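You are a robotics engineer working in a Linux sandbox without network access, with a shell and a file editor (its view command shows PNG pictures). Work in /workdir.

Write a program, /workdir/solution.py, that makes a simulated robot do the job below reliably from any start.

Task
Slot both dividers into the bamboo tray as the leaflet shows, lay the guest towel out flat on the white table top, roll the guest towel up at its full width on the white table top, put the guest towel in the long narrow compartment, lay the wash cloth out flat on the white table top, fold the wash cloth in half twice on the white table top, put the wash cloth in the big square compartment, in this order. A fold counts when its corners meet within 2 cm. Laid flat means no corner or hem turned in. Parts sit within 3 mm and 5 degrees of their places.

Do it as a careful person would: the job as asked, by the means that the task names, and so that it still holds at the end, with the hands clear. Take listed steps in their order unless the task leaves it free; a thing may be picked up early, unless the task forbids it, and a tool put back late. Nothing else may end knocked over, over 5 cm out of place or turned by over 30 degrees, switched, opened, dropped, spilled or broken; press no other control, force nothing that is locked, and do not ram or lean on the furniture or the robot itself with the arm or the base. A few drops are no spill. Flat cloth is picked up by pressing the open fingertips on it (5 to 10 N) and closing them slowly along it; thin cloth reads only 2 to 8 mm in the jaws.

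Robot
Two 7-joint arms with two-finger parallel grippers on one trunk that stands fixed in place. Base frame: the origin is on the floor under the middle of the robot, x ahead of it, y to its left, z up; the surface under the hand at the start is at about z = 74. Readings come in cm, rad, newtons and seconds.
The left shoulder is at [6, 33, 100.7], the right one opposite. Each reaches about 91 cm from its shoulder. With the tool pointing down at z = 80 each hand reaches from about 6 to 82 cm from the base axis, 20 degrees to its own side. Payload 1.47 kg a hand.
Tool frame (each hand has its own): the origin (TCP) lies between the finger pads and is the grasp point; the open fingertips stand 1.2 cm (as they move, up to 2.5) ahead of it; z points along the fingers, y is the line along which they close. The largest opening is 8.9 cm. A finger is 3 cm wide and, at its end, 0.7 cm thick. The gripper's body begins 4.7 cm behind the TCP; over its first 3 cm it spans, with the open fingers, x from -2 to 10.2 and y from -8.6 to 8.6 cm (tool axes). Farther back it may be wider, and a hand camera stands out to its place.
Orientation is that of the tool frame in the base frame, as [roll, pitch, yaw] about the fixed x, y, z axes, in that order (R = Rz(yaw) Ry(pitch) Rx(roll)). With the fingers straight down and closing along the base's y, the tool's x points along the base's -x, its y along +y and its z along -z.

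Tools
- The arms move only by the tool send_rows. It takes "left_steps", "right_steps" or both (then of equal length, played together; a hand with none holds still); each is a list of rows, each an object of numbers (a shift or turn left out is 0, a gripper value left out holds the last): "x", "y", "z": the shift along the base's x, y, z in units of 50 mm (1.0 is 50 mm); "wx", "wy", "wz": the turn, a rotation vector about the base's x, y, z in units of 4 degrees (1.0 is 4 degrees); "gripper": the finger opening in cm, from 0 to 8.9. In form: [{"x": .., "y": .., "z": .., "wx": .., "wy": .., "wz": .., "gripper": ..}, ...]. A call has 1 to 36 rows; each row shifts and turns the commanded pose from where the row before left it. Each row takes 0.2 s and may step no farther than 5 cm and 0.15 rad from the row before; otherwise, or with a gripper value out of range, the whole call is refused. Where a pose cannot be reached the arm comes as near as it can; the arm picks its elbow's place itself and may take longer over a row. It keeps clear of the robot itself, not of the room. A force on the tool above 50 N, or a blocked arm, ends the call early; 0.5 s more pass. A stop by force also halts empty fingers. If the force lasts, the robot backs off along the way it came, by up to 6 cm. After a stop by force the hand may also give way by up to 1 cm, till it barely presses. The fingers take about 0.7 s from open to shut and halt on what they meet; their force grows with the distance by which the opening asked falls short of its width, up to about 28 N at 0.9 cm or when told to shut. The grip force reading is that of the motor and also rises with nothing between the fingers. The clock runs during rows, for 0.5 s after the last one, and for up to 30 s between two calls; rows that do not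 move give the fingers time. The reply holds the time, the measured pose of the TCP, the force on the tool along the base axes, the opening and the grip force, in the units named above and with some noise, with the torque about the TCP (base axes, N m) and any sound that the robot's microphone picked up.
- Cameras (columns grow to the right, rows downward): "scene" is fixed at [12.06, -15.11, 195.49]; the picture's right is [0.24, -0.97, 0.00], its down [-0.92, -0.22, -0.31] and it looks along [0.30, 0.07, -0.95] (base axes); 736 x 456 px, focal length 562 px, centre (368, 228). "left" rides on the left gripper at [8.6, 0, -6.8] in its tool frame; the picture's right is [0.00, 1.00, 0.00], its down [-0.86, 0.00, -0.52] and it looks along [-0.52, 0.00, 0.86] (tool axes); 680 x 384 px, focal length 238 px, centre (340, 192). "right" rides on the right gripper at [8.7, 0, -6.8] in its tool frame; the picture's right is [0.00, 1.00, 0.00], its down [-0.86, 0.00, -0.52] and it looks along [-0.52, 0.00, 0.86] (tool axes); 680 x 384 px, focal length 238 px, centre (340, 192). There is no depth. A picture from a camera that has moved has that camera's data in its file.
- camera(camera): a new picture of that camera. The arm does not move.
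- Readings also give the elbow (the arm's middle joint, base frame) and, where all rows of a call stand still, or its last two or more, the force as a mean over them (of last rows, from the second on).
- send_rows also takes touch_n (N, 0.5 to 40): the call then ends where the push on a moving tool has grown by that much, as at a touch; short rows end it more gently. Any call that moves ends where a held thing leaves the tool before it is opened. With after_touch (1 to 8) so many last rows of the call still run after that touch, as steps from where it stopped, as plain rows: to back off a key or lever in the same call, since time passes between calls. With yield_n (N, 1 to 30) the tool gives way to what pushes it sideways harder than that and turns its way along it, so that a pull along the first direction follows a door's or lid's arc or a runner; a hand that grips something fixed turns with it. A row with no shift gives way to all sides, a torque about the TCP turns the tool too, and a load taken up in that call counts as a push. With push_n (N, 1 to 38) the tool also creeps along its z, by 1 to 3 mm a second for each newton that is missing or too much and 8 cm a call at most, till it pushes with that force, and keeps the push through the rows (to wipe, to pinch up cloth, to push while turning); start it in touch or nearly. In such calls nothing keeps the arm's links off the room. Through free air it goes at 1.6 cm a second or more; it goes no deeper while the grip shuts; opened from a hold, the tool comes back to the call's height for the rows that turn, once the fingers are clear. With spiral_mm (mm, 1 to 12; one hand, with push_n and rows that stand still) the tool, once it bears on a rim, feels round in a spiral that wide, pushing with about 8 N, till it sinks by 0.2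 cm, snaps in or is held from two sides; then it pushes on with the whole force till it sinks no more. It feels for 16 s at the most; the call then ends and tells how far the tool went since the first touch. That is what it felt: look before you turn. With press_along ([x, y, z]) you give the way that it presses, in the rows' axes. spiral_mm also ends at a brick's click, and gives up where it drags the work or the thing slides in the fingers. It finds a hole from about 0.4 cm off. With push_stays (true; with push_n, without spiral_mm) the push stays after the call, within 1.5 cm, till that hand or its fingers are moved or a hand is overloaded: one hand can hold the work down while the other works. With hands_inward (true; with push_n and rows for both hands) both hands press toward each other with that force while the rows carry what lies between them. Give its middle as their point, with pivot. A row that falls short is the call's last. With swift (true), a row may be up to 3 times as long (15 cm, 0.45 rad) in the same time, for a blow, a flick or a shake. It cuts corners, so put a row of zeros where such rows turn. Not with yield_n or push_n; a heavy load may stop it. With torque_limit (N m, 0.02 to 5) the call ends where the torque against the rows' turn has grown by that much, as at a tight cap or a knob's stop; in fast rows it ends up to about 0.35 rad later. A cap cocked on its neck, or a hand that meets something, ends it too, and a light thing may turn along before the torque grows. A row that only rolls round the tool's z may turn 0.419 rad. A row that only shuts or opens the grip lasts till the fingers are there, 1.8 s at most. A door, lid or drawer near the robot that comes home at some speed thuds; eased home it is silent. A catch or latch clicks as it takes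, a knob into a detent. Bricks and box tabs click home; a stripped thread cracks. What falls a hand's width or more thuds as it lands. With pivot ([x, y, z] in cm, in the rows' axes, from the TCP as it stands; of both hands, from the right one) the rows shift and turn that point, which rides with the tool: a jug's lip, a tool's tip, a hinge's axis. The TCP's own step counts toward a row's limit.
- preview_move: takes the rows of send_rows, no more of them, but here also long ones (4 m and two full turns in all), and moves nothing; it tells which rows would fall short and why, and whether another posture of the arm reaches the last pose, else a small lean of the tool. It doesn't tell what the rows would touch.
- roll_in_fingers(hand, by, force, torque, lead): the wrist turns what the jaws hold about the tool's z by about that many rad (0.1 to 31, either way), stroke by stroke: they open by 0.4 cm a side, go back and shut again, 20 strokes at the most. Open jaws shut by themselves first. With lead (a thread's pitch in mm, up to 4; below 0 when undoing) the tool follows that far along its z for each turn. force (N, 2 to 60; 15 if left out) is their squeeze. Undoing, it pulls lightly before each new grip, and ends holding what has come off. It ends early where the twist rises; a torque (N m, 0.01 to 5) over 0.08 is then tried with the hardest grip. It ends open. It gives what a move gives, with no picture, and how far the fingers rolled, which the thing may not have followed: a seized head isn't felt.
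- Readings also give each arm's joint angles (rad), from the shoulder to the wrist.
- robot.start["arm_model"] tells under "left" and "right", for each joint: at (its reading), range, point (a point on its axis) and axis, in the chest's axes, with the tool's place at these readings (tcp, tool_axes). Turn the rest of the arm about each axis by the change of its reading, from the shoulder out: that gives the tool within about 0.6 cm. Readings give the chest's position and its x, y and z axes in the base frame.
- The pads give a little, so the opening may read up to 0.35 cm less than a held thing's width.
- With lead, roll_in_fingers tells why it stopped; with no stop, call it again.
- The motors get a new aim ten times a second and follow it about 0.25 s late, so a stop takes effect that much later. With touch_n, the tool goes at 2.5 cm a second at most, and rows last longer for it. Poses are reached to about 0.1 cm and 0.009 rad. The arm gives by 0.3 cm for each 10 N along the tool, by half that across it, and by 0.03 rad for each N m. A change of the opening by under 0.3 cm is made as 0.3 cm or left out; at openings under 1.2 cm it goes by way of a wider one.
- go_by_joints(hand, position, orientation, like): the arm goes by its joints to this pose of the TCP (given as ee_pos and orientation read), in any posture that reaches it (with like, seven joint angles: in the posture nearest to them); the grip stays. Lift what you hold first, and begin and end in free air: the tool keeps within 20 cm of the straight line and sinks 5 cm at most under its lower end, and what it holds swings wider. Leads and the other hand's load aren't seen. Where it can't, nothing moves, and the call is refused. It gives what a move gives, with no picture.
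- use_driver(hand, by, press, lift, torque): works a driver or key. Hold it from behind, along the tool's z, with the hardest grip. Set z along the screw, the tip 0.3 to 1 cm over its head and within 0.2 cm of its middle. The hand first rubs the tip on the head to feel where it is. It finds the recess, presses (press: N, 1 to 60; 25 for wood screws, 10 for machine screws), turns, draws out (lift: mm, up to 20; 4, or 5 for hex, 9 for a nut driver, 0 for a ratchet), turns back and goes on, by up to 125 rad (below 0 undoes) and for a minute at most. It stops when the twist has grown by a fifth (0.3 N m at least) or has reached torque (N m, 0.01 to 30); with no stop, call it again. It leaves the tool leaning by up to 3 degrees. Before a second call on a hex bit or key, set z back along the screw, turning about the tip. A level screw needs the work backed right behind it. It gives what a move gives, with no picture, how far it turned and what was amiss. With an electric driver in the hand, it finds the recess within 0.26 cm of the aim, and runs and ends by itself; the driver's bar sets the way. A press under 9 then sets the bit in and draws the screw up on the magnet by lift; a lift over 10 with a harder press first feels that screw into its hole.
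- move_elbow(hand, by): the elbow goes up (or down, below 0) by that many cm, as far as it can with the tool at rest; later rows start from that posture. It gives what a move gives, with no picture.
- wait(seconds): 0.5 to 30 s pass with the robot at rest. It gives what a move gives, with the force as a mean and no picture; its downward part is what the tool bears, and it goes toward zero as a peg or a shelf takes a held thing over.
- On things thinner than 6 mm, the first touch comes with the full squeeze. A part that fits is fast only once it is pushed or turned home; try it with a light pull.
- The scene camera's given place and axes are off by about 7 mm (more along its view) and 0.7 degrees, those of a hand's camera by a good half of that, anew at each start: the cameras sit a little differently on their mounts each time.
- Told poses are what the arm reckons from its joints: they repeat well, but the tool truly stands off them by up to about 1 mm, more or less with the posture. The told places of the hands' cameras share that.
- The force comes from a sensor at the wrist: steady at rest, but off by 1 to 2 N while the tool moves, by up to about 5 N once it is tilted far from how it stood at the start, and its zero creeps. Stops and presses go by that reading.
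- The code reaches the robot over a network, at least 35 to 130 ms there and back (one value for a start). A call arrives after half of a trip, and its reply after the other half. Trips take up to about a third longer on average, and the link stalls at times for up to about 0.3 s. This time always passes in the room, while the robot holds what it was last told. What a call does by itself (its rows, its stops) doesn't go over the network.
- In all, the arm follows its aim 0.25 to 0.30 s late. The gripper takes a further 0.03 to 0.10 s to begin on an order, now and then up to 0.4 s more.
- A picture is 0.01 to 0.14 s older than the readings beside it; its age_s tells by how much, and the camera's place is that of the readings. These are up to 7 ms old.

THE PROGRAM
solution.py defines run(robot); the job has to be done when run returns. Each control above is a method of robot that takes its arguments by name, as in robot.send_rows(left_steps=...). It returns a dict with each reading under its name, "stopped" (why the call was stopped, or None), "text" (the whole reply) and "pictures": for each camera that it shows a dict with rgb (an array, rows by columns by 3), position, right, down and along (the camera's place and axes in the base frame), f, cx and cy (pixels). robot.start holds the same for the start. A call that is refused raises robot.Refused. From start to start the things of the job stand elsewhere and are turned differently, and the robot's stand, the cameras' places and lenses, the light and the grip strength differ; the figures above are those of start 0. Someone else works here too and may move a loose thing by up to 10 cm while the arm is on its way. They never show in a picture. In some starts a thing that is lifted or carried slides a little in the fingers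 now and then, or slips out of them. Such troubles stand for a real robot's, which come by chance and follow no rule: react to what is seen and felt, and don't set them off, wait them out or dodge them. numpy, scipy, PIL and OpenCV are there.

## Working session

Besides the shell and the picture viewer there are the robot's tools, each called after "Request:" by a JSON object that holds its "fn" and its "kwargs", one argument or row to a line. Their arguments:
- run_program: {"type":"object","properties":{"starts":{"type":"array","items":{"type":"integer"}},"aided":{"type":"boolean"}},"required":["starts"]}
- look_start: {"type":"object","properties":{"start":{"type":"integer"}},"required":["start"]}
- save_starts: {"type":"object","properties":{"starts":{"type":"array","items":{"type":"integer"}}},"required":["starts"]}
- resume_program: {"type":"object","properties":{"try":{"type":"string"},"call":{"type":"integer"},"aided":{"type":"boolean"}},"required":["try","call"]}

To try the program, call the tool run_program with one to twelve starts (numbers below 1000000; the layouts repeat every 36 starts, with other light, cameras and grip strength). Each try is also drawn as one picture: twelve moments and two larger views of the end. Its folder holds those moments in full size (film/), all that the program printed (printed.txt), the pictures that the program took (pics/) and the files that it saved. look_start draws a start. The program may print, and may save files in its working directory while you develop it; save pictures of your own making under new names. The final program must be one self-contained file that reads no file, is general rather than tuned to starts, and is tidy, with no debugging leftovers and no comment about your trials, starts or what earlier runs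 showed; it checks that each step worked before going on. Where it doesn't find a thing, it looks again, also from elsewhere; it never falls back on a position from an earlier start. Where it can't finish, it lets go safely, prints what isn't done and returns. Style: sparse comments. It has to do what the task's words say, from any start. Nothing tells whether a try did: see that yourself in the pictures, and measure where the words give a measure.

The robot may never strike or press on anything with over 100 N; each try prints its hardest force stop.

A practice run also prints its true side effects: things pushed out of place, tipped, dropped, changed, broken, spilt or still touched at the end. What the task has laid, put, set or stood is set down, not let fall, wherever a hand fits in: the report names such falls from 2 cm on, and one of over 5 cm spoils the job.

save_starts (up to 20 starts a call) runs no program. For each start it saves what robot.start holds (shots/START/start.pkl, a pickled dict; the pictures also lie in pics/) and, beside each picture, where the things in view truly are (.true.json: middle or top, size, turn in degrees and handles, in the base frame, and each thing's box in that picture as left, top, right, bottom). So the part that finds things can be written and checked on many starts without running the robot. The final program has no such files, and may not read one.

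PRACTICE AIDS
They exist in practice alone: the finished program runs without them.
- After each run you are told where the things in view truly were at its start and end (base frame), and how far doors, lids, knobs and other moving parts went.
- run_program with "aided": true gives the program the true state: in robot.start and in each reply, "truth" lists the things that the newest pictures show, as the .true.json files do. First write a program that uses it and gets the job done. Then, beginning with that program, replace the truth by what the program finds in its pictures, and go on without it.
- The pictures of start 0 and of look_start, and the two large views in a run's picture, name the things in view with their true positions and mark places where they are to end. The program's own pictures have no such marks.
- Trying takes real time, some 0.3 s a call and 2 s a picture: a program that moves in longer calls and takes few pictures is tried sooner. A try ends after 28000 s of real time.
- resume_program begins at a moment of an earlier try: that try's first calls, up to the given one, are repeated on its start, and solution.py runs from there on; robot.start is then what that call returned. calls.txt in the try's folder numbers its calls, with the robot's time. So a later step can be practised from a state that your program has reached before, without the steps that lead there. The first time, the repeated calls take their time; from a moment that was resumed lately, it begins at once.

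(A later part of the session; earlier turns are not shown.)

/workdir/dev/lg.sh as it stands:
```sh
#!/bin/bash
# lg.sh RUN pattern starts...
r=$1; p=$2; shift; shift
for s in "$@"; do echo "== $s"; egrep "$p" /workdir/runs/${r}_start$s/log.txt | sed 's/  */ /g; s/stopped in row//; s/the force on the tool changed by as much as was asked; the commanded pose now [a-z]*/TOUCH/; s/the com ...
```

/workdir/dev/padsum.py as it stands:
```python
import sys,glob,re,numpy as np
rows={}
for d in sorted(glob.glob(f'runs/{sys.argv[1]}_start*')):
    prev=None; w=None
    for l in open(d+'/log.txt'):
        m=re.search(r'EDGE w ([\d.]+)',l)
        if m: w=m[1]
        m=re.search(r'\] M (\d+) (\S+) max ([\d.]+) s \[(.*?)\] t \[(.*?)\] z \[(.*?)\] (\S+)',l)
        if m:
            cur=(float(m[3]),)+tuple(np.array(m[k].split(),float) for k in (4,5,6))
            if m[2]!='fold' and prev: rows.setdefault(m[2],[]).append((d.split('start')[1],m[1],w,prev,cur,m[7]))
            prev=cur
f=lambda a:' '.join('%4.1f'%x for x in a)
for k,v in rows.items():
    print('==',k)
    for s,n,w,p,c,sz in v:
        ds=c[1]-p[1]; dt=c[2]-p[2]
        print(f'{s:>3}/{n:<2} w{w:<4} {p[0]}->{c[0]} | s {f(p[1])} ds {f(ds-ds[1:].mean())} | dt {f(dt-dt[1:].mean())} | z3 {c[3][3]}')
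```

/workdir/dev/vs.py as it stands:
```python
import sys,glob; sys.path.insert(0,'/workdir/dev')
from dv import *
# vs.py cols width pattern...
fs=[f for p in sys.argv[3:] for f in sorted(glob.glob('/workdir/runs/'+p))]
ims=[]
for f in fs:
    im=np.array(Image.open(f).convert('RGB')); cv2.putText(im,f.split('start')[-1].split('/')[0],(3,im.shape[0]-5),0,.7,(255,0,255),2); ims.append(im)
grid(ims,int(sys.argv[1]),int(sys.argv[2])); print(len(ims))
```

Request:
{"fn": "run_program", "kwargs": {
  "starts": [0,1,2,15,4,5,6,8,10,11,12,14],
  "aided": true
}}

```text
start 0: the program ran to its end; ended at 565 s after 237 calls; force stops 0; side effects: none; picture: runs/063_start0/film.png
truly, at the start (base frame, cm): bamboo tray middle [51.0, -46.8, 76.2], turned 173.0 degrees; long divider middle [62.0, -7.1, 76.9], turned -108.0 degrees; short divider middle [57.7, -5.6, 76.9], turned -108.0 degrees; guest towel middle [42.9, 31.3, 76.1], its own corners [[31.7, 27.8, 74.5], [45.3, 20.8, 76.9], [54.7, 21.0, 74.8], [34.2, 34.5, 78.6]], 29% lying open; white table top top [64.0, -5.0, 74.0], turned -90.0 degrees; long narrow compartment top [61.0, -47.9, 74.6], turned 173.0 degrees; wash cloth middle [69.7, 21.9, 76.0], its own corners [[74.3, 9.0, 74.3], [72.3, 23.0, 74.3], [72.8, 32.5, 74.3], [59.4, 19.0, 74.8]], 32% lying open; big square compartment top [46.8, -39.7, 74.6], turned 173.0 degrees; divider rack middle [59.8, -7.1, 74.9], turned -108.0 degrees; leaflet middle [84.8, -44.9, 87.3], turned -91.0 degrees
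truly, at the end (base frame, cm): bamboo tray middle [51.0, -46.8, 76.2], turned 173.0 degrees; long divider middle [62.0, -7.1, 76.9], turned -108.0 degrees; short divider middle [57.7, -5.6, 76.9], turned -108.0 degrees; guest towel middle [79.0, 56.0, 75.5], its own corners [[66.6, 44.7, 74.5], [82.2, 45.4, 77.5], [92.5, 48.9, 74.7], [71.4, 55.1, 77.6]], 37% lying open; white table top top [64.0, -5.0, 74.0], turned -90.0 degrees; long narrow compartment top [61.0, -47.9, 74.6], turned 173.0 degrees; wash cloth middle [45.7, 20.3, 76.7], its own corners [[51.8, 16.9, 74.5], [51.0, 15.5, 74.3], [51.3, 15.7, 75.8], [52.6, 16.8, 78.1]], 16% lying open; big square compartment top [46.8, -39.7, 74.6], turned 173.0 degrees; divider rack middle [59.8, -7.1, 74.9], turned -108.0 degrees

start 1: the program ran to its end; ended at 579 s after 261 calls; force stops 0; side effects: none; picture: runs/063_start1/film.png
truly, at the start (base frame, cm): bamboo tray middle [58.3, -48.7, 76.2], turned -2.0 degrees; long divider middle [71.5, -9.7, 76.9], turned -68.0 degrees; short divider middle [67.3, -11.4, 76.9], turned -68.0 degrees; guest towel middle [52.1, 16.9, 76.2], its own corners [[41.8, 11.4, 74.4], [54.3, 6.8, 77.1], [65.0, 8.3, 74.9], [43.2, 19.4, 78.3]], 28% lying open; white table top top [74.0, -15.0, 74.0], turned -90.0 degrees; long narrow compartment top [48.3, -48.4, 74.6], turned -2.0 degrees; wash cloth middle [84.6, 14.7, 75.9], its own corners [[87.4, 1.5, 74.3], [87.5, 15.5, 74.2], [90.4, 24.0, 74.3], [73.0, 12.7, 74.8]], 33% lying open; big square compartment top [63.2, -55.4, 74.6], turned -2.0 degrees; divider rack middle [69.9, -11.1, 74.9], turned -68.0 degrees
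truly, at the end (base frame, cm): bamboo tray middle [58.3, -48.7, 76.2], turned -2.0 degrees; long divider middle [71.5, -9.7, 76.9], turned -68.0 degrees; short divider middle [67.3, -11.4, 76.9], turned -68.0 degrees; guest towel middle [78.8, 47.6, 75.9], its own corners [[74.5, 34.1, 74.6], [85.9, 40.9, 77.5], [92.6, 43.0, 74.9], [68.6, 47.6, 77.5]], 32% lying open; white table top top [74.0, -15.0, 74.0], turned -90.0 degrees; long narrow compartment top [48.3, -48.4, 74.6], turned -2.0 degrees; wash cloth middle [54.4, 14.4, 76.1], its own corners [[60.6, 9.5, 75.5], [59.8, 9.1, 76.0], [60.6, 11.0, 77.0], [60.7, 7.9, 74.5]], 21% lying open; big square compartment top [63.2, -55.4, 74.6], turned -2.0 degrees; divider rack middle [69.9, -11.1, 74.9], turned -68.0 degrees

start 2: the program ran to its end; ended at 585 s after 252 calls; force stops 0; side effects: none; picture: runs/063_start2/film.png
truly, at the start (base frame, cm): bamboo tray middle [51.9, -58.6, 76.2], turned -5.0 degrees; long divider middle [60.6, -15.0, 76.9], turned -101.0 degrees; short divider middle [56.1, -14.1, 76.9], turned -101.0 degrees; guest towel middle [41.2, 18.2, 76.2], its own corners [[29.7, 14.0, 74.4], [41.5, 8.5, 77.5], [54.5, 8.5, 74.4], [33.2, 21.2, 78.9]], 28% lying open; white table top top [64.0, -15.0, 74.0], turned -90.0 degrees; long narrow compartment top [41.8, -57.8, 74.6], turned -5.0 degrees; wash cloth middle [73.5, 16.7, 76.0], its own corners [[84.4, 8.9, 74.3], [74.9, 19.2, 74.2], [70.6, 27.7, 74.3], [66.9, 7.1, 74.8]], 34% lying open; big square compartment top [56.4, -65.5, 74.6], turned -5.0 degrees; divider rack middle [58.4, -15.3, 74.9], turned -101.0 degrees
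truly, at the end (base frame, cm): bamboo tray middle [51.9, -58.6, 76.2], turned -5.0 degrees; long divider middle [60.6, -15.0, 76.9], turned -101.0 degrees; short divider middle [56.1, -14.1, 76.9], turned -101.0 degrees; guest towel middle [77.7, 45.0, 75.9], its own corners [[73.9, 32.0, 74.6], [81.4, 36.3, 76.7], [90.1, 38.4, 74.7], [68.8, 46.0, 79.1]], 29% lying open; white table top top [64.0, -15.0, 74.0], turned -90.0 degrees; long narrow compartment top [41.8, -57.8, 74.6], turned -5.0 degrees; wash cloth middle [50.1, 20.5, 75.3], its own corners [[54.3, 10.8, 74.9], [54.7, 15.5, 76.5], [55.0, 13.6, 75.6], [54.7, 12.4, 75.2]], 28% lying open; big square compartment top [56.4, -65.5, 74.6], turned -5.0 degrees

start 15: the program ran to its end; ended at 572 s after 254 calls; force stops 0; side effects: none; picture: runs/063_start15/film.png
truly, at the start (base frame, cm): bamboo tray middle [49.8, -34.6, 76.2], turned -9.0 degrees; long divider middle [75.4, -0.2, 76.9], turned -80.0 degrees; short divider middle [70.9, -0.9, 76.9], turned -80.0 degrees; guest towel middle [42.2, 45.5, 76.2], its own corners [[31.0, 41.8, 74.4], [45.3, 35.6, 76.8], [54.6, 35.1, 74.6], [33.8, 48.6, 78.9]], 29% lying open; white table top top [64.0, 5.0, 74.0], turned -90.0 degrees; long narrow compartment top [39.9, -33.1, 74.6], turned -9.0 degrees; wash cloth middle [74.1, 36.8, 76.0], its own corners [[76.8, 23.7, 74.3], [76.7, 37.3, 74.3], [79.1, 45.8, 74.5], [62.2, 35.3, 74.8]], 32% lying open; big square compartment top [53.8, -41.8, 74.6], turned -9.0 degrees; divider rack middle [73.4, -1.3, 74.9], turned -80.0 degrees
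truly, at the end (base frame, cm): bamboo tray middle [49.8, -34.6, 76.2], turned -9.0 degrees; long divider middle [75.4, -0.2, 76.9], turned -80.0 degrees; short divider middle [70.9, -0.9, 76.9], turned -80.0 degrees; guest towel middle [78.9, 64.1, 75.5], its own corners [[62.3, 55.8, 74.5], [82.0, 54.5, 77.4], [91.0, 55.5, 75.1], [70.5, 65.5, 76.8]], 41% lying open; white table top top [64.0, 5.0, 74.0], turned -90.0 degrees; long narrow compartment top [39.9, -33.1, 74.6], turned -9.0 degrees; wash cloth middle [47.4, 27.3, 75.8], its own corners [[50.3, 19.2, 74.3], [47.8, 19.2, 74.6], [48.4, 19.0, 75.2], [48.3, 20.0, 76.2]], 24% lying open; big square compartment top [53.8, -41.8, 74.6], turned -9.0 degrees; divider rack middle [73.4, -1.3, 74.9], turned -80.0 degrees

start 4: the program ran to its end; ended at 578 s after 240 calls; force stops 0; side effects: none; picture: runs/063_start4/film.png
truly, at the start (base frame, cm): bamboo tray middle [54.8, -59.0, 76.2], turned -75.0 degrees; long divider middle [67.0, -10.5, 76.9], turned -80.0 degrees; short divider middle [62.4, -11.3, 76.9], turned -80.0 degrees; guest towel middle [48.7, 22.0, 76.2], its own corners [[37.5, 18.1, 74.5], [51.7, 12.2, 76.8], [61.2, 11.9, 74.4], [40.8, 24.8, 78.7]], 28% lying open; white table top top [69.0, -15.0, 74.0], turned -90.0 degrees; long narrow compartment top [52.2, -49.3, 74.6], turned -75.0 degrees; wash cloth middle [76.2, 11.2, 76.0], its own corners [[81.3, -0.6, 74.3], [78.8, 12.7, 74.2], [79.7, 21.6, 74.3], [65.2, 7.1, 74.8]], 32% lying open; big square compartment top [49.9, -65.6, 74.6], turned -75.0 degrees; divider rack middle [65.0, -11.6, 74.9], turned -80.0 degrees
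truly, at the end (base frame, cm): bamboo tray middle [54.8, -59.0, 76.2], turned -75.0 degrees; long divider middle [67.0, -10.5, 76.9], turned -80.0 degrees; short divider middle [62.4, -11.3, 76.9], turned -80.0 degrees; guest towel middle [82.0, 44.6, 75.1], its own corners [[62.3, 52.0, 74.6], [76.7, 31.3, 74.5], [90.1, 30.7, 74.6], [81.5, 52.6, 74.9]], 48% lying open; white table top top [69.0, -15.0, 74.0], turned -90.0 degrees; long narrow compartment top [52.2, -49.3, 74.6], turned -75.0 degrees; wash cloth middle [49.1, 15.5, 76.0], its own corners [[53.1, 9.4, 76.1], [54.1, 8.4, 75.1], [53.5, 8.2, 74.7], [54.5, 9.6, 74.3]], 22% lying open; big square compartment top [49.9, -65.6, 74.6], turned -75.0 degrees; divider rack middle [65.0, -11.6, 74.9], turned -80.0 degrees

start 5: the program ran to its end; ended at 573 s after 239 calls; force stops 1, the hardest at 50 N; side effects: none; picture: runs/063_start5/film.png
truly, at the start (base frame, cm): bamboo tray middle [44.3, -43.4, 76.2], turned 87.0 degrees; long divider middle [60.7, -8.3, 76.9], turned -98.0 degrees; short divider middle [56.2, -7.7, 76.9], turned -98.0 degrees; guest towel middle [36.6, 28.4, 76.2], its own corners [[25.5, 24.4, 74.4], [39.5, 18.8, 77.1], [49.3, 18.1, 74.4], [27.7, 30.9, 78.6]], 29% lying open; white table top top [59.0, -10.0, 74.0], turned -90.0 degrees; long narrow compartment top [43.9, -53.4, 74.6], turned 87.0 degrees; wash cloth middle [65.3, 15.6, 76.1], its own corners [[75.6, 7.0, 74.3], [67.3, 18.0, 74.2], [64.4, 26.2, 74.3], [56.7, 7.7, 74.7]], 33% lying open; big square compartment top [51.0, -38.6, 74.6], turned 87.0 degrees; divider rack middle [58.6, -8.8, 74.9], turned -98.0 degrees
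truly, at the end (base frame, cm): bamboo tray middle [44.3, -43.4, 76.2], turned 87.0 degrees; long divider middle [60.7, -8.3, 76.9], turned -98.0 degrees; short divider middle [56.2, -7.7, 76.9], turned -98.0 degrees; guest towel middle [73.0, 52.1, 75.8], its own corners [[69.3, 37.9, 74.6], [79.8, 45.5, 77.6], [88.2, 49.9, 74.5], [64.9, 49.6, 79.6]], 33% lying open; white table top top [59.0, -10.0, 74.0], turned -90.0 degrees; long narrow compartment top [43.9, -53.4, 74.6], turned 87.0 degrees; wash cloth middle [46.3, 16.7, 75.2], its own corners [[52.3, 10.6, 76.4], [53.1, 10.8, 74.5], [52.2, 9.3, 75.1], [52.4, 9.5, 75.7]], 26% lying open; big square compartment top [51.0, -38.6, 74.6], turned 87.0 degrees; divider rack middle [58.6, -8.8, 74.9], turned -98.0 degrees

start 6: the program ran to its end; ended at 587 s after 231 calls; force stops 0; side effects: none; picture: runs/063_start6/film.png
truly, at the start (base frame, cm): bamboo tray middle [54.4, -48.4, 76.2], turned -177.0 degrees; long divider middle [69.9, -9.3, 76.9], turned -68.0 degrees; short divider middle [65.7, -11.0, 76.9], turned -68.0 degrees; guest towel middle [48.0, 25.9, 76.1], its own corners [[36.7, 22.2, 74.5], [51.0, 15.9, 76.8], [60.6, 15.5, 74.4], [40.0, 29.5, 78.9]], 29% lying open; white table top top [69.0, -10.0, 74.0], turned -90.0 degrees; long narrow compartment top [64.5, -47.9, 74.6], turned -177.0 degrees; wash cloth middle [76.4, 23.8, 76.1], its own corners [[85.7, 14.3, 74.3], [77.8, 25.9, 74.3], [75.2, 34.1, 74.7], [69.6, 17.1, 74.8]], 29% lying open; big square compartment top [49.0, -42.2, 74.6], turned -177.0 degrees; divider rack middle [68.3, -10.8, 74.9], turned -68.0 degrees
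truly, at the end (base frame, cm): bamboo tray middle [54.4, -48.4, 76.2], turned -177.0 degrees; long divider middle [69.9, -9.4, 76.9], turned -68.0 degrees; short divider middle [65.7, -11.1, 76.9], turned -68.0 degrees; guest towel middle [78.9, 49.4, 75.8], its own corners [[74.8, 36.6, 74.5], [85.2, 41.7, 77.5], [89.5, 41.9, 74.9], [70.1, 50.0, 78.9]], 29% lying open; white table top top [69.0, -10.0, 74.0], turned -90.0 degrees; long narrow compartment top [64.5, -47.9, 74.6], turned -177.0 degrees; wash cloth middle [50.5, 22.3, 74.4], its own corners [[63.7, 36.1, 74.3], [63.4, 8.9, 76.1], [36.6, 8.7, 74.3], [37.7, 35.8, 74.3]], 99% lying open; big square compartment top [49.0, -42.2, 74.6], turned -177.0 degrees; divider rack middle [68.3, -10.9, 74.9], turned -68.0 degrees

start 8: the program ran to its end; ended at 567 s after 237 calls; force stops 0; side effects: none; picture: runs/063_start8/film.png
truly, at the start (base frame, cm): bamboo tray middle [48.1, -42.7, 76.2], turned 4.0 degrees; long divider middle [59.6, -4.1, 76.9], turned -115.0 degrees; short divider middle [55.5, -2.2, 76.9], turned -115.0 degrees; guest towel middle [43.3, 34.0, 76.2], its own corners [[32.6, 29.6, 74.4], [43.9, 24.2, 77.2], [56.5, 24.6, 74.5], [33.8, 36.2, 78.4]], 29% lying open; white table top top [64.0, -5.0, 74.0], turned -90.0 degrees; long narrow compartment top [38.1, -43.4, 74.6], turned 4.0 degrees; wash cloth middle [71.0, 23.5, 76.0], its own corners [[76.8, 11.8, 74.3], [73.5, 25.0, 74.3], [74.0, 34.0, 74.7], [60.3, 17.8, 74.8]], 33% lying open; big square compartment top [53.6, -48.8, 74.6], turned 4.0 degrees; divider rack middle [57.4, -3.9, 74.9], turned -115.0 degrees
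truly, at the end (base frame, cm): bamboo tray middle [48.1, -42.7, 76.2], turned 4.0 degrees; long divider middle [59.6, -4.1, 76.9], turned -115.0 degrees; short divider middle [55.5, -2.2, 76.9], turned -115.0 degrees; guest towel middle [77.9, 55.1, 75.8], its own corners [[68.3, 41.6, 74.6], [83.1, 47.5, 77.7], [91.9, 50.8, 74.5], [68.7, 54.3, 78.4]], 34% lying open; white table top top [64.0, -5.0, 74.0], turned -90.0 degrees; long narrow compartment top [38.1, -43.4, 74.6], turned 4.0 degrees; wash cloth middle [47.6, 22.2, 75.8], its own corners [[54.1, 17.5, 74.3], [54.4, 16.3, 74.8], [54.6, 16.5, 75.4], [54.6, 18.7, 76.5]], 21% lying open; big square compartment top [53.6, -48.8, 74.6], turned 4.0 degrees; divider rack middle [57.4, -3.9, 74.9], turned -115.0 degrees

start 10: the program ran to its end; ended at 584 s after 246 calls; force stops 0; side effects: none; picture: runs/063_start10/film.png
truly, at the start (base frame, cm): bamboo tray middle [53.6, -49.6, 76.2], turned -93.0 degrees; long divider middle [66.8, -11.7, 76.9], turned -85.0 degrees; short divider middle [62.2, -12.1, 76.9], turned -85.0 degrees; guest towel middle [42.9, 33.5, 76.1], its own corners [[31.4, 30.6, 74.5], [44.6, 26.2, 75.4], [53.5, 22.3, 74.8], [37.1, 38.6, 75.9]], 28% lying open; white table top top [64.0, -5.0, 74.0], turned -90.0 degrees; long narrow compartment top [54.1, -39.6, 74.6], turned -93.0 degrees; wash cloth middle [72.5, 20.6, 76.2], its own corners [[79.4, 9.0, 74.3], [74.7, 22.7, 74.2], [73.3, 30.8, 74.9], [65.2, 15.7, 74.7]], 29% lying open; big square compartment top [46.8, -54.3, 74.6], turned -93.0 degrees; divider rack middle [64.8, -12.7, 74.9], turned -85.0 degrees
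truly, at the end (base frame, cm): bamboo tray middle [53.6, -49.6, 76.2], turned -93.0 degrees; long divider middle [66.8, -11.7, 76.9], turned -85.0 degrees; short divider middle [62.2, -12.1, 76.9], turned -85.0 degrees; guest towel middle [76.8, 53.5, 75.6], its own corners [[58.2, 48.5, 74.5], [81.7, 46.4, 76.1], [89.1, 44.7, 74.7], [70.0, 58.4, 75.4]], 40% lying open; white table top top [64.0, -5.0, 74.0], turned -90.0 degrees; long narrow compartment top [54.1, -39.6, 74.6], turned -93.0 degrees; wash cloth middle [46.7, 16.9, 76.1], its own corners [[50.6, 10.5, 74.3], [47.5, 9.5, 79.0], [45.9, 8.9, 75.3], [48.7, 10.5, 74.3]], 21% lying open; big square compartment top [46.8, -54.3, 74.6], turned -93.0 degrees; divider rack middle [64.8, -12.7, 74.9], turned -85.0 degrees

start 11: the program ran to its end; ended at 562 s after 228 calls; force stops 0; side effects: none; picture: runs/063_start11/film.png
truly, at the start (base frame, cm): bamboo tray middle [61.2, -52.5, 76.2], turned 94.0 degrees; long divider middle [70.1, -10.4, 76.9], turned -79.0 degrees; short divider middle [65.6, -11.3, 76.9], turned -79.0 degrees; guest towel middle [51.5, 28.1, 76.1], its own corners [[41.0, 23.6, 74.5], [53.7, 18.3, 77.5], [64.3, 19.2, 74.8], [43.7, 32.6, 76.6]], 28% lying open; white table top top [74.0, -5.0, 74.0], turned -90.0 degrees; long narrow compartment top [61.9, -62.6, 74.6], turned 94.0 degrees; wash cloth middle [82.6, 22.9, 76.0], its own corners [[89.6, 11.5, 74.3], [85.2, 24.9, 74.2], [84.2, 33.2, 74.7], [72.6, 18.7, 74.8]], 30% lying open; big square compartment top [67.4, -47.1, 74.6], turned 94.0 degrees; divider rack middle [68.2, -11.6, 74.9], turned -79.0 degrees
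truly, at the end (base frame, cm): bamboo tray middle [61.2, -52.5, 76.2], turned 94.0 degrees; long divider middle [70.1, -10.4, 76.9], turned -79.0 degrees; short divider middle [65.6, -11.3, 76.9], turned -79.0 degrees; guest towel middle [78.8, 53.7, 75.8], its own corners [[70.4, 45.3, 74.5], [83.8, 44.5, 77.3], [92.4, 48.0, 74.8], [69.5, 55.3, 77.1]], 29% lying open; white table top top [74.0, -5.0, 74.0], turned -90.0 degrees; long narrow compartment top [61.9, -62.6, 74.6], turned 94.0 degrees; wash cloth middle [58.9, 21.4, 74.3], its own corners [[72.4, 35.1, 74.7], [72.2, 8.6, 76.1], [45.3, 7.7, 74.6], [45.3, 35.1, 74.3]], 100% lying open; big square compartment top [67.4, -47.1, 74.6], turned 94.0 degrees; divider rack middle [68.2, -11.6, 74.9], turned -79.0 degrees

start 12: the program ran to its end; ended at 597 s after 259 calls; force stops 0; side effects: none; picture: runs/063_start12/film.png
truly, at the start (base frame, cm): bamboo tray middle [50.0, -46.8, 76.2], turned 5.0 degrees; long divider middle [61.3, -9.8, 76.9], turned -74.0 degrees; short divider middle [56.9, -11.1, 76.9], turned -74.0 degrees; guest towel middle [43.6, 32.7, 76.2], its own corners [[32.5, 28.4, 74.4], [44.0, 22.9, 77.3], [57.7, 23.8, 74.4], [35.3, 35.2, 79.1]], 28% lying open; white table top top [64.0, -5.0, 74.0], turned -90.0 degrees; long narrow compartment top [40.0, -47.6, 74.6], turned 5.0 degrees; wash cloth middle [72.4, 24.6, 76.1], its own corners [[81.7, 14.8, 74.3], [74.0, 26.9, 74.3], [71.8, 35.1, 74.8], [65.6, 18.2, 74.8]], 30% lying open; big square compartment top [55.5, -52.9, 74.6], turned 5.0 degrees; divider rack middle [59.5, -11.1, 74.9], turned -74.0 degrees
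truly, at the end (base frame, cm): bamboo tray middle [50.0, -46.8, 76.2], turned 5.0 degrees; long divider middle [61.3, -9.8, 76.9], turned -74.0 degrees; short divider middle [56.9, -11.1, 76.9], turned -74.0 degrees; guest towel middle [79.8, 53.9, 75.6], its own corners [[68.1, 42.0, 74.6], [79.7, 42.9, 76.1], [94.9, 50.1, 74.6], [71.8, 55.3, 77.9]], 34% lying open; white table top top [64.0, -5.0, 74.0], turned -90.0 degrees; long narrow compartment top [40.0, -47.6, 74.6], turned 5.0 degrees; wash cloth middle [44.0, 26.0, 75.1], its own corners [[51.0, 32.2, 76.7], [39.3, 43.0, 74.3], [43.4, 25.1, 74.3], [47.6, 9.0, 74.7]], 46% lying open; big square compartment top [55.5, -52.9, 74.6], turned 5.0 degrees; divider rack middle [59.5, -11.1, 74.9], turned -74.0 degrees

start 14: the program ran to its end; ended at 563 s after 223 calls; force stops 0; side effects: none; picture: runs/063_start14/film.png
truly, at the start (base frame, cm): bamboo tray middle [46.4, -46.8, 76.2], turned -172.0 degrees; long divider middle [66.9, -12.0, 76.9], turned -91.0 degrees; short divider middle [62.3, -11.9, 76.9], turned -91.0 degrees; guest towel middle [36.8, 25.7, 76.2], its own corners [[25.5, 22.2, 74.5], [38.1, 15.3, 77.4], [49.0, 15.5, 74.7], [27.8, 28.0, 78.1]], 29% lying open; white table top top [59.0, -10.0, 74.0], turned -90.0 degrees; long narrow compartment top [56.4, -45.4, 74.6], turned -172.0 degrees; wash cloth middle [68.9, 21.9, 76.0], its own corners [[77.9, 12.2, 74.3], [71.0, 23.8, 74.3], [68.9, 32.3, 74.9], [62.0, 15.9, 74.7]], 31% lying open; big square compartment top [40.5, -41.1, 74.6], turned -172.0 degrees; divider rack middle [64.8, -12.7, 74.9], turned -91.0 degrees; leaflet middle [78.7, -50.9, 87.3], turned -92.0 degrees
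truly, at the end (base frame, cm): bamboo tray middle [46.4, -46.8, 76.2], turned -172.0 degrees; long divider middle [66.9, -12.0, 76.9], turned -91.0 degrees; short divider middle [62.3, -11.9, 76.9], turned -91.0 degrees; guest towel middle [74.3, 51.7, 75.6], its own corners [[63.3, 40.1, 74.5], [74.8, 41.7, 77.4], [85.2, 42.6, 74.7], [65.3, 53.2, 76.9]], 35% lying open; white table top top [59.0, -10.0, 74.0], turned -90.0 degrees; long narrow compartment top [56.4, -45.4, 74.6], turned -172.0 degrees; wash cloth middle [47.6, 13.6, 75.7], its own corners [[54.8, 8.5, 74.3], [54.4, 9.2, 76.2], [54.4, 7.8, 75.5], [54.5, 8.0, 74.8]], 24% lying open; big square compartment top [40.5, -41.1, 74.6], turned -172.0 degrees; divider rack middle [64.8, -12.7, 74.9], turned -91.0 degrees
```

```bash
cd /workdir; sed -i "s/| z3 {c\[3\]\[3\]}'/| z3 {c[3][3]} {sz}'/" dev/padsum.py; python3 dev/padsum.py 063; for s in 0 1 2 15 4 5 6 8 10 11 12 14; do W=140 dev/lg.sh 063 'FOLD1|TIDY|STOP|EXC' $s | sed 's/^\[[0-9]* //' | sed -E 's/TIDY (True|False) \[[^]]*\]/T\1/' | cut -c1-75; done
```

```text
== U0
  0/2  w2.04 1.6->1.7 | s  1.6  0.5  0.1  1.5 ds  0.1  0.1  0.1 -0.2 | dt  0.1  0.0  0.2 -0.2 | z3 1.8 10.3x15.4
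  0/3  w2.68 1.7->2.2 | s  1.5  0.4 -0.0  1.1 ds  0.6  1.1 -0.1 -1.0 | dt  0.2 -0.1  0.1 -0.1 | z3 3.4 8.5x15.7
  0/4  w2.72 2.2->2.1 | s  2.9  2.3  0.7  0.9 ds  0.1 -1.0  0.2  0.7 | dt -0.0  0.2 -0.1 -0.0 | z3 3.9 8.6x16.0
  0/5  w2.72 2.1->1.6 | s  2.5  0.8  0.4  1.1 ds -0.4 -0.0  0.1 -0.0 | dt  0.0  0.0  0.0 -0.1 | z3 4.0 8.5x16.0
  0/6  w2.72 1.6->1.5 | s  2.0  0.7  0.4  1.0 ds -0.2  0.0 -0.1  0.1 | dt  0.1 -0.1  0.1  0.0 | z3 4.1 8.5x16.1
  0/7  w2.72 1.5->1.6 | s  1.7  0.6  0.2  1.0 ds -0.1 -0.0 -0.0  0.1 | dt -0.1  0.1  0.0 -0.2 | z3 4.3 8.5x16.1
  0/8  w2.72 1.6->1.6 | s  1.6  0.6  0.2  1.1 ds -0.0 -0.2 -0.0  0.3 | dt  0.1  0.1 -0.0 -0.0 | z3 4.2 8.6x16.2
  0/9  w2.72 1.6->1.6 | s  1.5  0.3  0.1  1.3 ds -0.1 -0.1  0.0  0.0 | dt -0.1  0.0  0.0 -0.1 | z3 4.2 8.5x16.2
  0/10 w2.72 1.6->1.9 | s  1.4  0.2  0.1  1.3 ds  0.1 -0.1  0.1  0.0 | dt  0.1  0.1 -0.1 -0.1 | z3 4.2 8.5x16.2
  0/11 w2.76 1.9->1.9 | s  1.5  0.1  0.2  1.3 ds -0.0 -0.0 -0.0  0.1 | dt  0.0  0.0  0.0  0.0 | z3 4.2 8.6x16.2
  0/12 w2.72 1.9->2.1 | s  1.4  0.0  0.1  1.3 ds  0.0 -0.1  0.0  0.0 | dt -0.1  0.0  0.0 -0.1 | z3 4.1 8.6x16.2
== U1
  1/2  w1.83 1.3->2.3 | s  1.3  0.1  0.7  1.3 ds  0.7 -0.1 -0.4  0.5 | dt -0.3  0.1  0.2 -0.4 | z3 2.3 13.2x14.3
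  1/3  w2.07 2.3->2.4 | s  1.7 -0.3 -0.0  1.5 ds -0.0 -0.1 -0.0  0.2 | dt -0.2  0.1  0.1 -0.1 | z3 2.4 13.3x14.4
  1/4  w2.25 2.4->2.1 | s  1.5 -0.6 -0.2  1.5 ds -0.6  0.3 -0.2 -0.1 | dt  0.4 -0.4  0.2  0.1 | z3 2.4 13.5x14.3
  1/5  w2.19 2.1->2.0 | s  1.1 -0.1 -0.2  1.6 ds -0.4  0.1 -0.0 -0.0 | dt  0.1 -0.1  0.0  0.0 | z3 2.4 13.7x14.2
  1/6  w2.19 2.0->2.1 | s  0.8  0.1 -0.1  1.7 ds -0.2 -0.1  0.0  0.0 | dt  0.1  0.0  0.0 -0.1 | z3 2.4 13.5x14.3
  1/7  w2.13 2.1->1.7 | s  0.5 -0.1 -0.2  1.6 ds -0.4  0.1  0.1 -0.2 | dt  0.1 -0.0 -0.0  0.1 | z3 2.4 13.6x14.2
  1/8  w2.16 1.7->1.8 | s  0.1  0.0 -0.1  1.4 ds -0.5 -0.1  0.1 -0.1 | dt  0.4  0.1 -0.2  0.0 | z3 2.2 12.2x15.0
  1/9  w2.13 1.8->2.3 | s -0.4 -0.1  0.0  1.3 ds -0.4  0.0 -0.3  0.2 | dt  0.1 -0.1  0.1  0.0 | z3 2.0 11.6x15.2
  1/10 w2.07 2.3->2.7 | s -0.2  0.5  0.3  2.1 ds -0.3  0.1 -0.1  0.1 | dt -0.1 -0.1  0.1 -0.1 | z3 2.2 12.2x15.0
  1/11 w2.04 2.7->3.0 | s -0.2  0.9  0.5  2.5 ds -0.2 -0.0 -0.0  0.1 | dt -0.2 -0.0  0.1 -0.0 | z3 2.3 12.2x14.9
  1/12 w2.43 3.0->3.1 | s -0.2  1.1  0.7  2.8 ds -0.1  0.0 -0.1  0.0 | dt -0.2  0.0  0.0  0.0 | z3 2.6 12.0x14.9
  1/13 w2.52 3.1->3.1 | s -0.1  1.3  0.8  3.0 ds -0.2  0.0  0.1 -0.2 | dt -0.2 -0.2 -0.1  0.2 | z3 3.0 11.6x15.3
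 14/2  w1.87 1.3->1.4 | s  1.3  0.7  0.5  1.8 ds -0.1 -0.0 -0.0  0.1 | dt -0.1  0.1 -0.3  0.1 | z3 2.2 12.5x14.5
  8/2  w1.95 2.5->2.4 | s  1.0  0.3  0.0  2.5 ds  0.5  0.1  0.0 -0.1 | dt -0.1  0.1  0.1 -0.1 | z3 2.2 12.7x14.2
  8/3  w2.08 2.4->2.3 | s  1.4  0.3 -0.1  2.3 ds -0.0 -0.1  0.1 -0.0 | dt  0.0 -0.0  0.0 -0.0 | z3 2.0 11.2x14.5
  8/4  w2.0  2.3->2.1 | s  1.4  0.2  0.0  2.3 ds  0.3 -0.0  0.1 -0.1 | dt  0.2  0.1 -0.0 -0.0 | z3 2.1 11.7x14.4
  8/5  w2.13 2.1->2.3 | s  1.6  0.1 -0.0  2.1 ds -0.6  0.0 -0.1  0.1 | dt  0.3  0.0 -0.0  0.0 | z3 2.1 11.0x14.6
  8/6  w2.03 2.3->2.1 | s  0.9  0.0 -0.2  2.1 ds  0.4  0.1  0.1 -0.1 | dt  0.1 -0.0 -0.1  0.1 | z3 2.2 11.8x14.3
  8/7  w2.16 2.1->2.3 | s  1.4  0.2 -0.0  2.1 ds -0.2 -0.1 -0.1  0.1 | dt  0.1 -0.0  0.2 -0.2 | z3 2.2 11.8x14.2
  8/8  w2.03 2.3->2.4 | s  1.0 -0.1 -0.3  2.0 ds -0.2 -0.2  0.1  0.1 | dt  0.1  0.1 -0.1  0.1 | z3 2.4 11.3x14.4
  8/9  w2.03 2.4->2.2 | s  1.1 -0.0  0.1  2.4 ds  0.1  0.1 -0.0 -0.1 | dt -0.0 -0.0 -0.0  0.0 | z3 2.2 11.2x14.4
  8/10 w2.29 2.2->2.2 | s  1.0 -0.1 -0.1  2.1 ds  0.2  0.0  0.0 -0.0 | dt  0.0  0.0  0.0  0.0 | z3 2.2 11.2x14.3
  8/11 w2.21 2.2->2.4 | s  1.4  0.1  0.1  2.3 ds -0.2 -0.1  0.0  0.0 | dt  0.0  0.1 -0.1  0.0 | z3 2.5 11.2x14.4
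== U2
 10/2  w1.94 1.6->2.5 | s  1.1 -0.1  0.2  1.4 ds -0.4 -0.4 -0.3  0.6 | dt  0.3  0.4  0.1 -0.4 | z3 2.3 13.6x14.0
 10/3  w2.02 2.5->2.8 | s  0.8 -0.4 -0.0  2.1 ds -0.1  0.0 -0.2  0.2 | dt  0.1  0.0  0.2 -0.3 | z3 2.2 13.9x14.1
 10/4  w1.94 2.8->3.3 | s  0.7 -0.4 -0.2  2.3 ds  0.1 -0.1 -0.2  0.2 | dt -0.2  0.1  0.1 -0.3 | z3 2.2 14.0x14.1
 10/5  w1.94 3.3->2.9 | s  0.7 -0.6 -0.5  2.4 ds -0.2  0.1  0.0 -0.1 | dt -0.2 -0.2  0.0  0.1 | z3 2.3 13.7x14.2
 10/6  w1.87 2.9->2.8 | s  0.6 -0.4 -0.4  2.4 ds -0.2  0.0  0.0 -0.1 | dt -0.4  0.0 -0.2  0.1 | z3 2.5 13.7x14.2
 10/7  w1.84 2.8->2.2 | s  0.6 -0.2 -0.2  2.5 ds -0.3  0.1  0.2 -0.4 | dt -0.0 -0.1 -0.0  0.2 | z3 2.9 13.5x14.3
 10/8  w1.84 2.2->5.0 | s  0.2 -0.2 -0.1  2.0 ds -1.1  0.5  1.1 -1.6 | dt -2.1 -1.7  1.3  0.3 | z3 5.0 14.5x11.6
  2/2  w2.08 0.9->0.9 | s  1.4  0.6  0.6  1.4 ds -0.3  0.0  0.0  0.0 | dt -0.0 -0.0 -0.1  0.2 | z3 2.2 13.5x14.0
  2/3  w2.08 0.9->1.5 | s  0.5 -0.0  0.0  0.8 ds  0.2 -0.3 -0.1  0.4 | dt  0.2  0.4 -0.0 -0.3 | z3 2.3 13.7x13.7
  2/4  w2.0  1.5->2.0 | s  0.9 -0.1  0.1  1.4 ds  0.0 -0.2 -0.1  0.2 | dt -0.2  0.1  0.0 -0.1 | z3 2.2 13.4x13.8
  2/5  w1.92 2.0->2.5 | s  0.8 -0.4 -0.1  1.5 ds -0.8 -0.2 -0.1  0.2 | dt -0.2  0.1  0.2 -0.4 | z3 2.5 13.1x14.2
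  2/6  w1.88 2.5->2.7 | s -0.0 -0.6 -0.2  1.7 ds -0.6 -0.3  0.4 -0.1 | dt  0.0  0.0 -0.1  0.0 | z3 3.5 13.2x14.7
  2/7  w1.96 2.7->2.4 | s -0.1 -0.4  0.7  2.1 ds -0.3  0.4 -0.4 -0.1 | dt -0.4 -0.6  0.7 -0.0 | z3 3.9 13.6x14.4
  2/8  w1.6  2.4->3.5 | s  0.0  0.4  0.7  2.4 ds -0.8 -0.1  0.1  0.1 | dt -0.3 -0.4  0.0  0.4 | z3 5.7 13.9x14.1
  2/9  w1.64 3.5->4.5 | s -0.0  1.1  1.6  3.3 ds -0.6 -0.5 -0.1  0.5 | dt  1.4  0.9 -0.5 -0.5 | z3 3.8 13.6x14.5
== V0
 12/2  w2.16 1.4->1.6 | s  1.5  0.4  0.2  1.5 ds  0.2  0.1 -0.0 -0.0 | dt  0.4 -0.2  0.2  0.1 | z3 2.5 14.4x13.4
 12/3  w2.16 1.6->1.8 | s  1.8  0.6  0.3  1.6 ds  0.1  0.2 -0.1 -0.0 | dt  0.2 -0.3  0.3  0.0 | z3 2.4 14.9x12.3
 12/4  w2.27 1.8->2.3 | s  2.3  1.2  0.6  2.0 ds  0.2  0.3 -0.1 -0.2 | dt -0.4 -0.5  0.2  0.3 | z3 2.2 14.9x12.6
 12/5  w2.59 2.3->2.0 | s  2.3  1.3  0.3  1.6 ds -0.2  0.0  0.0 -0.1 | dt  0.0  0.0 -0.1  0.0 | z3 2.2 14.8x12.4
 12/6  w2.72 2.0->2.3 | s  2.3  1.5  0.5  1.7 ds -0.4  0.2 -0.2 -0.1 | dt -0.0 -0.2  0.2  0.1 | z3 2.1 14.7x12.0
 12/7  w2.96 2.3->2.4 | s  1.7  1.5  0.1  1.4 ds  0.2  0.6 -0.1 -0.5 | dt  0.7  0.4 -0.2 -0.1 | z3 1.9 15.7x11.0
 12/8  w2.75 2.4->2.3 | s  3.2  3.4  1.3  2.2 ds -0.1 -0.5  0.1  0.3 | dt -0.2 -0.2  0.4 -0.2 | z3 1.8 15.4x10.2
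 12/9  w2.85 2.3->2.4 | s  2.5  2.3  0.8  1.9 ds -0.1  0.1 -0.0 -0.1 | dt -0.5 -0.2 -0.2  0.5 | z3 2.2 15.4x9.6
 12/10 w2.43 2.4->3.8 | s  2.4  2.4  0.8  1.8 ds  0.1  0.2  0.1 -0.4 | dt  3.0 -0.2 -0.3  0.6 | z3 4.9 15.0x9.3
 12/11 w2.24 3.8->5.0 | s  2.5  2.6  0.9  1.4 ds -0.1 -0.1  0.1  0.1 | dt  1.1 -0.0 -0.0  0.1 | z3 4.2 15.4x9.8
  4/2  w2.2  1.4->1.7 | s  1.0 -0.2  0.0  0.9 ds  0.2 -0.1  0.0  0.0 | dt -0.0  0.1 -0.4  0.3 | z3 2.1 14.2x12.2
== U3
 15/2  w1.81 1.8->1.3 | s  1.8  0.6  0.7  1.4 ds -0.4 -0.1 -0.0  0.1 | dt  0.4  0.2  0.1 -0.3 | z3 2.3 13.8x13.7
 15/3  w1.88 1.3->2.4 | s  1.0  0.1  0.3  1.1 ds  1.7  0.4  0.1 -0.6 | dt  0.0 -0.1  0.0  0.0 | z3 2.1 11.5x14.4
 15/4  w1.92 2.4->1.6 | s  2.6  0.4  0.3  0.4 ds -1.4 -0.4 -0.2  0.5 | dt -0.5  0.0  0.1 -0.1 | z3 2.3 12.2x14.2
 15/5  w1.72 1.6->2.2 | s  1.3  0.1  0.2  1.0 ds  0.9  0.3 -0.0 -0.3 | dt -0.2  0.1  0.0 -0.1 | z3 1.9 12.2x14.5
 15/6  w1.72 2.2->2.4 | s  2.0  0.2  0.0  0.5 ds  0.1  0.0  0.0 -0.1 | dt -0.1  0.2  0.0 -0.3 | z3 2.1 12.4x14.8
 15/7  w1.88 2.4->1.8 | s  2.1  0.2 -0.0  0.4 ds -1.5 -0.4 -0.1  0.6 | dt -0.1  0.1  0.0 -0.1 | z3 2.4 12.6x14.6
 15/8  w1.88 1.8->1.8 | s  0.6 -0.2 -0.1  1.0 ds  0.6  0.4  0.2 -0.7 | dt  0.1 -0.0 -0.1  0.1 | z3 2.0 12.3x14.8
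 15/9  w1.92 1.8->1.8 | s  1.1  0.1 -0.0  0.2 ds -0.9 -0.4 -0.1  0.6 | dt -0.2  0.1 -0.1  0.1 | z3 2.3 12.4x15.0
 15/10 w1.92 1.8->2.5 | s  0.3 -0.2 -0.0  0.9 ds  1.0  0.1  0.0 -0.1 | dt -0.3 -0.1  0.0  0.1 | z3 2.2 12.9x15.2
== D0
  5/2  w1.11 1.8->10.1 | s  1.2  0.1  0.2  1.4 ds  0.3  1.3 -1.0 -0.2 | dt -7.4  2.2 -1.4 -0.8 | z3 4.0 13.9x17.2
== 0
195s] FOLD1 True 13.7x28.2 gap0.6 [0.1 -0.5] [-0.7 -1.1]
227s] TTrue max 1.6 s[1.5 0.4 0. 1.4] t[0. 0.7 0.5 0.4]
== 1
233s] FOLD1 True 13.7x28.6 gap1.0 [0.4 -2.1] [-0.8 -1.2]
266s] TFalse max 1.3 s[1.1 0. 0.6 1.2] t[0. 0.7 0.4 0.4]
== 2
293s] FOLD1 True 13.8x28.4 gap0.8 [0.5 -1.2] [-0.2 -0.6]
327s] TTrue max 0.9 s[0.8 0. 0. 0.8] t[0. 0.1 0. 0.3]
== 15
312s] FOLD1 True 14.0x28.3 gap1.0 [1.2 -1.5] [-0.8 -1.1]
344s] TTrue max 1.8 s[1.2 0. 0.1 0.8] t[0. 0.6 0.5 1.8]
== 4
519s] FOLD1 True 13.6x28.4 gap0.7 [-0.1 -1.5] [-0.7 -1.2]
551s] TTrue max 1.4 s[1.2 0. 0.2 1.1] t[0. 0.7 0.6 1.]
== 5
262s] FOLD1 True 13.8x28.4 gap0.8 [0.8 -1.1] [-0.5 -1.1]
295s] TTrue max 1.8 s[1.1 0. 0.1 1.3] t[0. 0.4 0.8 1.6]
479s] STOP {'push_n': 6}  6 (left hand): the force on the tool passed its l
479s] EXC wash cloth
538s] FOLD1 True 13.8x28.6 gap1.1 [0.7 -1.7] [-0.7 -1.6]
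570s] TTrue max 1.7 s[1.5 0. 0.2 1.3] t[0. 0.8 0.7 0.8]
== 6
277s] FOLD1 False 14.6x27.6 gap1.3 [-3.2 -0.1] [-0.2 1.8]
== 8
232s] FOLD1 True 14.0x28.2 gap1.0 [1.2 -0.9] [-0.1 -0.6]
266s] TFalse max 2.5 s[1. 0.3 0. 2.5] t[0. 0.1 0.3 0.3]
== 10
360s] FOLD1 True 13.9x28.5 gap1.0 [0.7 -1.4] [-0.6 -1.2]
394s] TTrue max 1.6 s[1.2 0. 0.3 1.6] t[0. 0.4 0.6 0.8]
== 11
235s] FOLD1 False 15.2x27.9 gap1.0 [-4.3 0.] [-1.2 1.5]
== 12
253s] FOLD1 True 13.9x28.3 gap1.0 [0.4 -1.4] [-0.8 -1.2]
286s] TTrue max 1.4 s[1.3 0.2 0. 1.3] t[0. 0.7 0.5 0.6]
== 14
501s] FOLD1 True 13.7x28.1 gap0.6 [0.1 -1.1] [-0.3 -0.6]
535s] TTrue max 1.3 s[0.8 0.3 0. 1.3] t[0. 0.3 0.7 0.3]
```

```bash
cd /workdir; for p in 062_start0 063_start5; do grep -B4 -A2 "STOP" runs/$p/log.txt | cut -c1-330; done; for p in 062_start4 063_start6 063_start11; do grep -B4 -m1 "FOLD1" runs/$p/log.txt | cut -c1-200; done
```

```text
[195 479s] pull_taut -> 23.14 ('(41.03)', [0.68, 0.52])
[197 486s] lay -> None ('(23.14, False)', [0.68, 0.52])
[202 496s] look 12 w a1.01 1.0 o[40.5 25.1] 0d 27.7x27.8 gap1.0 75.3
[202 496s] flatten -> Shape 
[206 511s] STOP {'push_n': 6} stopped in row 5 (left hand): the force on the tool passed its limit at 50 N (the readings are from after the  (array([41.96, 35.69, 76.76]), array([ 0.6, -0.3,  2.1])) (array([41.72, 14.73, 76.74]), array([0.4, 0.1, 2.2]))
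[206 511s] pinch [('l', 2.56, 0.1), ('r', 2.48, 0.1)]
[206 511s] EXC wash cloth
[189 448s] pull_taut -> 23.45 ('(41.03)', [0.69, 0.63])
[191 455s] lay -> None ('(23.45, False)', [0.69, 0.63])
[196 466s] look 12 w a1.01 1.0 o[40.4 24.4] -1d 27.7x27.6 gap0.6 75.5
[196 466s] flatten -> Shape 
[200 479s] STOP {'push_n': 6} stopped in row 6 (left hand): the force on the tool passed its limit at 50 N (the readings are from after the  (array([42.59, 34.87, 76.7 ]), array([-0.4, -0.5,  3.7])) (array([42.23, 13.99, 76.82]), array([ 0.6, -0.3,  2.7]))
[200 479s] pinch [('l', 1.44, 0.09), ('r', 1.68, 0.1)]
[200 479s] EXC wash cloth
[99 227s] flatten -> Shape 
[103 242s] pinch [('l', 0.65, 0.1), ('r', 0.57, 0.1)]
[109 254s] lay_edge -> None [0.61, 0.53]
[113 262s] look 7 w a0.49 0.48 o[39.6 22.6] -1d 13.5x28.3 gap1.0 77.5
[113 262s] FOLD1 True 13.4x28.1 gap1.2 [-7.3 -1.5] [-4.4 -0.4]
[102 241s] flatten -> Shape 
[106 256s] pinch [('l', 0.52, 0.1), ('r', 0.52, 0.1)]
[112 269s] lay_edge -> None [0.43, 0.49]
[116 277s] look 8 w a0.52 0.53 o[38.1 23.3] 0d 14.7x27.8 gap1.3 76.6
[116 277s] FOLD1 False 14.6x27.6 gap1.3 [-3.2 -0.1] [-0.2  1.8]
[90 199s] flatten -> Shape 
[94 214s] pinch [('l', 0.44, 0.1), ('r', 0.52, 0.1)]
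[100 227s] lay_edge -> None [0.44, 0.48]
[104 235s] look 7 w a0.56 0.56 o[42.4 19.2] 6d 15.4x28.2 gap1.0 76.4
[104 235s] FOLD1 False 15.2x27.9 gap1.0 [-4.3  0. ] [-1.2  1.5]
```

```bash
cd /workdir; for d in runs/06[123]_start*; do grep -B3 "FOLD1" $d/log.txt | egrep "pinch|FOLD1" | sed -E "s/^\[[0-9]+ [0-9]+s\] //; s/pinch \[\('l', ([0-9.]+), [0-9.]+\), \('r', ([0-9.]+).*/\1 \2/" | paste - - | sed "s/^/${d##*/} /"; done | cut -c1-100; python3 dev/vs.py 3 300 062_start4/v07w.png 063_start6/v08w.png 063_start11/v07w.png
```

```text
061_start13 0.5 0.5	FOLD1 True 13.9x28.2 gap0.8 [ 0.4 -0.7] [-0.9 -1.1]
061_start16 0.53 0.47	FOLD1 False 15.1x27.8 gap1.2 [-4.  -0.1] [-0.4  2.2]
061_start16 0.47 0.53	FOLD1 True 13.8x28.1 gap0.7 [ 0.  -0.4] [ 0.  -0.8]
061_start19 0.43 0.59	FOLD1 True 13.7x27.6 gap0.5 [-0.4 -1.2] [ 0.  -0.2]
061_start19 0.82 0.49	FOLD1 True 13.9x28.1 gap0.6 [ 0.4 -0.9] [ 0.1 -0.5]
061_start28 0.49 0.49	FOLD1 True 13.6x28.0 gap0.5 [-0.8 -1.2] [-0.4 -0.7]
061_start28 0.49 0.52	FOLD1 True 13.8x28.4 gap0.8 [ 0.3 -1. ] [-0.9 -0.7]
061_start7 0.52 0.52	FOLD1 True 13.8x28.1 gap0.9 [ 0.  -0.5] [-0.4 -0.8]
061_start7 0.6 0.48	FOLD1 True 13.6x28.2 gap0.6 [-0.2 -1.5] [-0.7 -0.4]
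061_start9 0.48 0.45	FOLD1 True 13.7x28.2 gap0.8 [ 0.4 -1.3] [-0.5 -0.6]
061_start9 0.48 0.45	FOLD1 True 13.6x28.0 gap0.6 [ 0.  -0.5] [-0.6 -0.6]
062_start0 0.6 0.48	FOLD1 True 13.8x28.3 gap1.1 [ 0.3 -1.6] [-0.3 -0.9]
062_start1 0.48 0.57	FOLD1 True 13.9x28.2 gap0.8 [ 0.7 -0.6] [-0.5 -0.6]
062_start1 0.36 0.51	FOLD1 True 13.7x28.2 gap0.7 [ 0.  -1.3] [-1.1 -0.5]
062_start10 0.47 0.5	FOLD1 True 13.9x28.0 gap0.8 [-0.1 -0.4] [-0.1 -0.7]
062_start11 0.44 0.48	FOLD1 True 13.8x27.8 gap0.5 [-0.7 -0.2] [ 0.  -0.2]
062_start12 0.51 0.51	FOLD1 True 13.8x28.2 gap0.6 [ 0.3 -0.6] [-0.4 -0.5]
062_start14 0.43 0.53	FOLD1 True 13.7x28.2 gap0.7 [ 0.3 -1.1] [-0.3 -0.4]
062_start2 0.48 0.52	FOLD1 True 13.7x28.1 gap0.5 [ 0.2 -0.8] [0. 0.]
062_start2 0.48 0.44	FOLD1 True 13.8x27.8 gap0.5 [ 0.3 -0.9] [-0.4 -0.5]
062_start3 0.47 0.47	FOLD1 True 13.8x28.4 gap0.7 [ 0.2 -1.3] [-0.2 -1.2]
062_start4 0.65 0.57	FOLD1 True 13.4x28.1 gap1.2 [-7.3 -1.5] [-4.4 -0.4]
062_start4 0.42 0.76	FOLD1 True 13.6x28.2 gap0.8 [-0.4 -1.1] [-0.6 -0.4]
062_start5 0.48 0.51	FOLD1 True 13.9x28.2 gap1.1 [ 0.9 -1.5] [-0.4 -0.4]
062_start6 0.52 0.59	FOLD1 True 13.7x28.4 gap1.1 [ 0.4 -1.8] [-1.  -1.1]
062_start8 0.75 0.57	FOLD1 True 13.8x28.1 gap0.8 [ 0.4 -1.1] [-0.6 -0.8]
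063_start0 0.52 0.52	FOLD1 True 13.7x28.2 gap0.6 [ 0.1 -0.5] [-0.7 -1.1]
063_start1 0.36 0.48	FOLD1 True 13.7x28.6 gap1.0 [ 0.4 -2.1] [-0.8 -1.2]
063_start10 0.72 0.47	FOLD1 True 13.9x28.5 gap1.0 [ 0.7 -1.4] [-0.6 -1.2]
063_start11 0.44 0.52	FOLD1 False 15.2x27.9 gap1.0 [-4.3  0. ] [-1.2  1.5]
063_start12 0.56 0.51	FOLD1 True 13.9x28.3 gap1.0 [ 0.4 -1.4] [-0.8 -1.2]
063_start14 0.48 0.36	FOLD1 True 13.7x28.1 gap0.6 [ 0.1 -1.1] [-0.3 -0.6]
063_start15 0.52 0.52	FOLD1 True 14.0x28.3 gap1.0 [ 1.2 -1.5] [-0.8 -1.1]
063_start2 0.48 0.52	FOLD1 True 13.8x28.4 gap0.8 [ 0.5 -1.2] [-0.2 -0.6]
063_start4 0.49 0.53	FOLD1 True 13.6x28.4 gap0.7 [-0.1 -1.5] [-0.7 -1.2]
063_start5 0.51 0.57	FOLD1 True 13.8x28.4 gap0.8 [ 0.8 -1.1] [-0.5 -1.1]
063_start5 0.57 0.48	FOLD1 True 13.8x28.6 gap1.1 [ 0.7 -1.7] [-0.7 -1.6]
063_start6 0.52 0.52	FOLD1 False 14.6x27.6 gap1.3 [-3.2 -0.1] [-0.2  1.8]
063_start8 0.68 0.47	FOLD1 True 14.0x28.2 gap1.0 [ 1.2 -0.9] [-0.1 -0.6]
3
```

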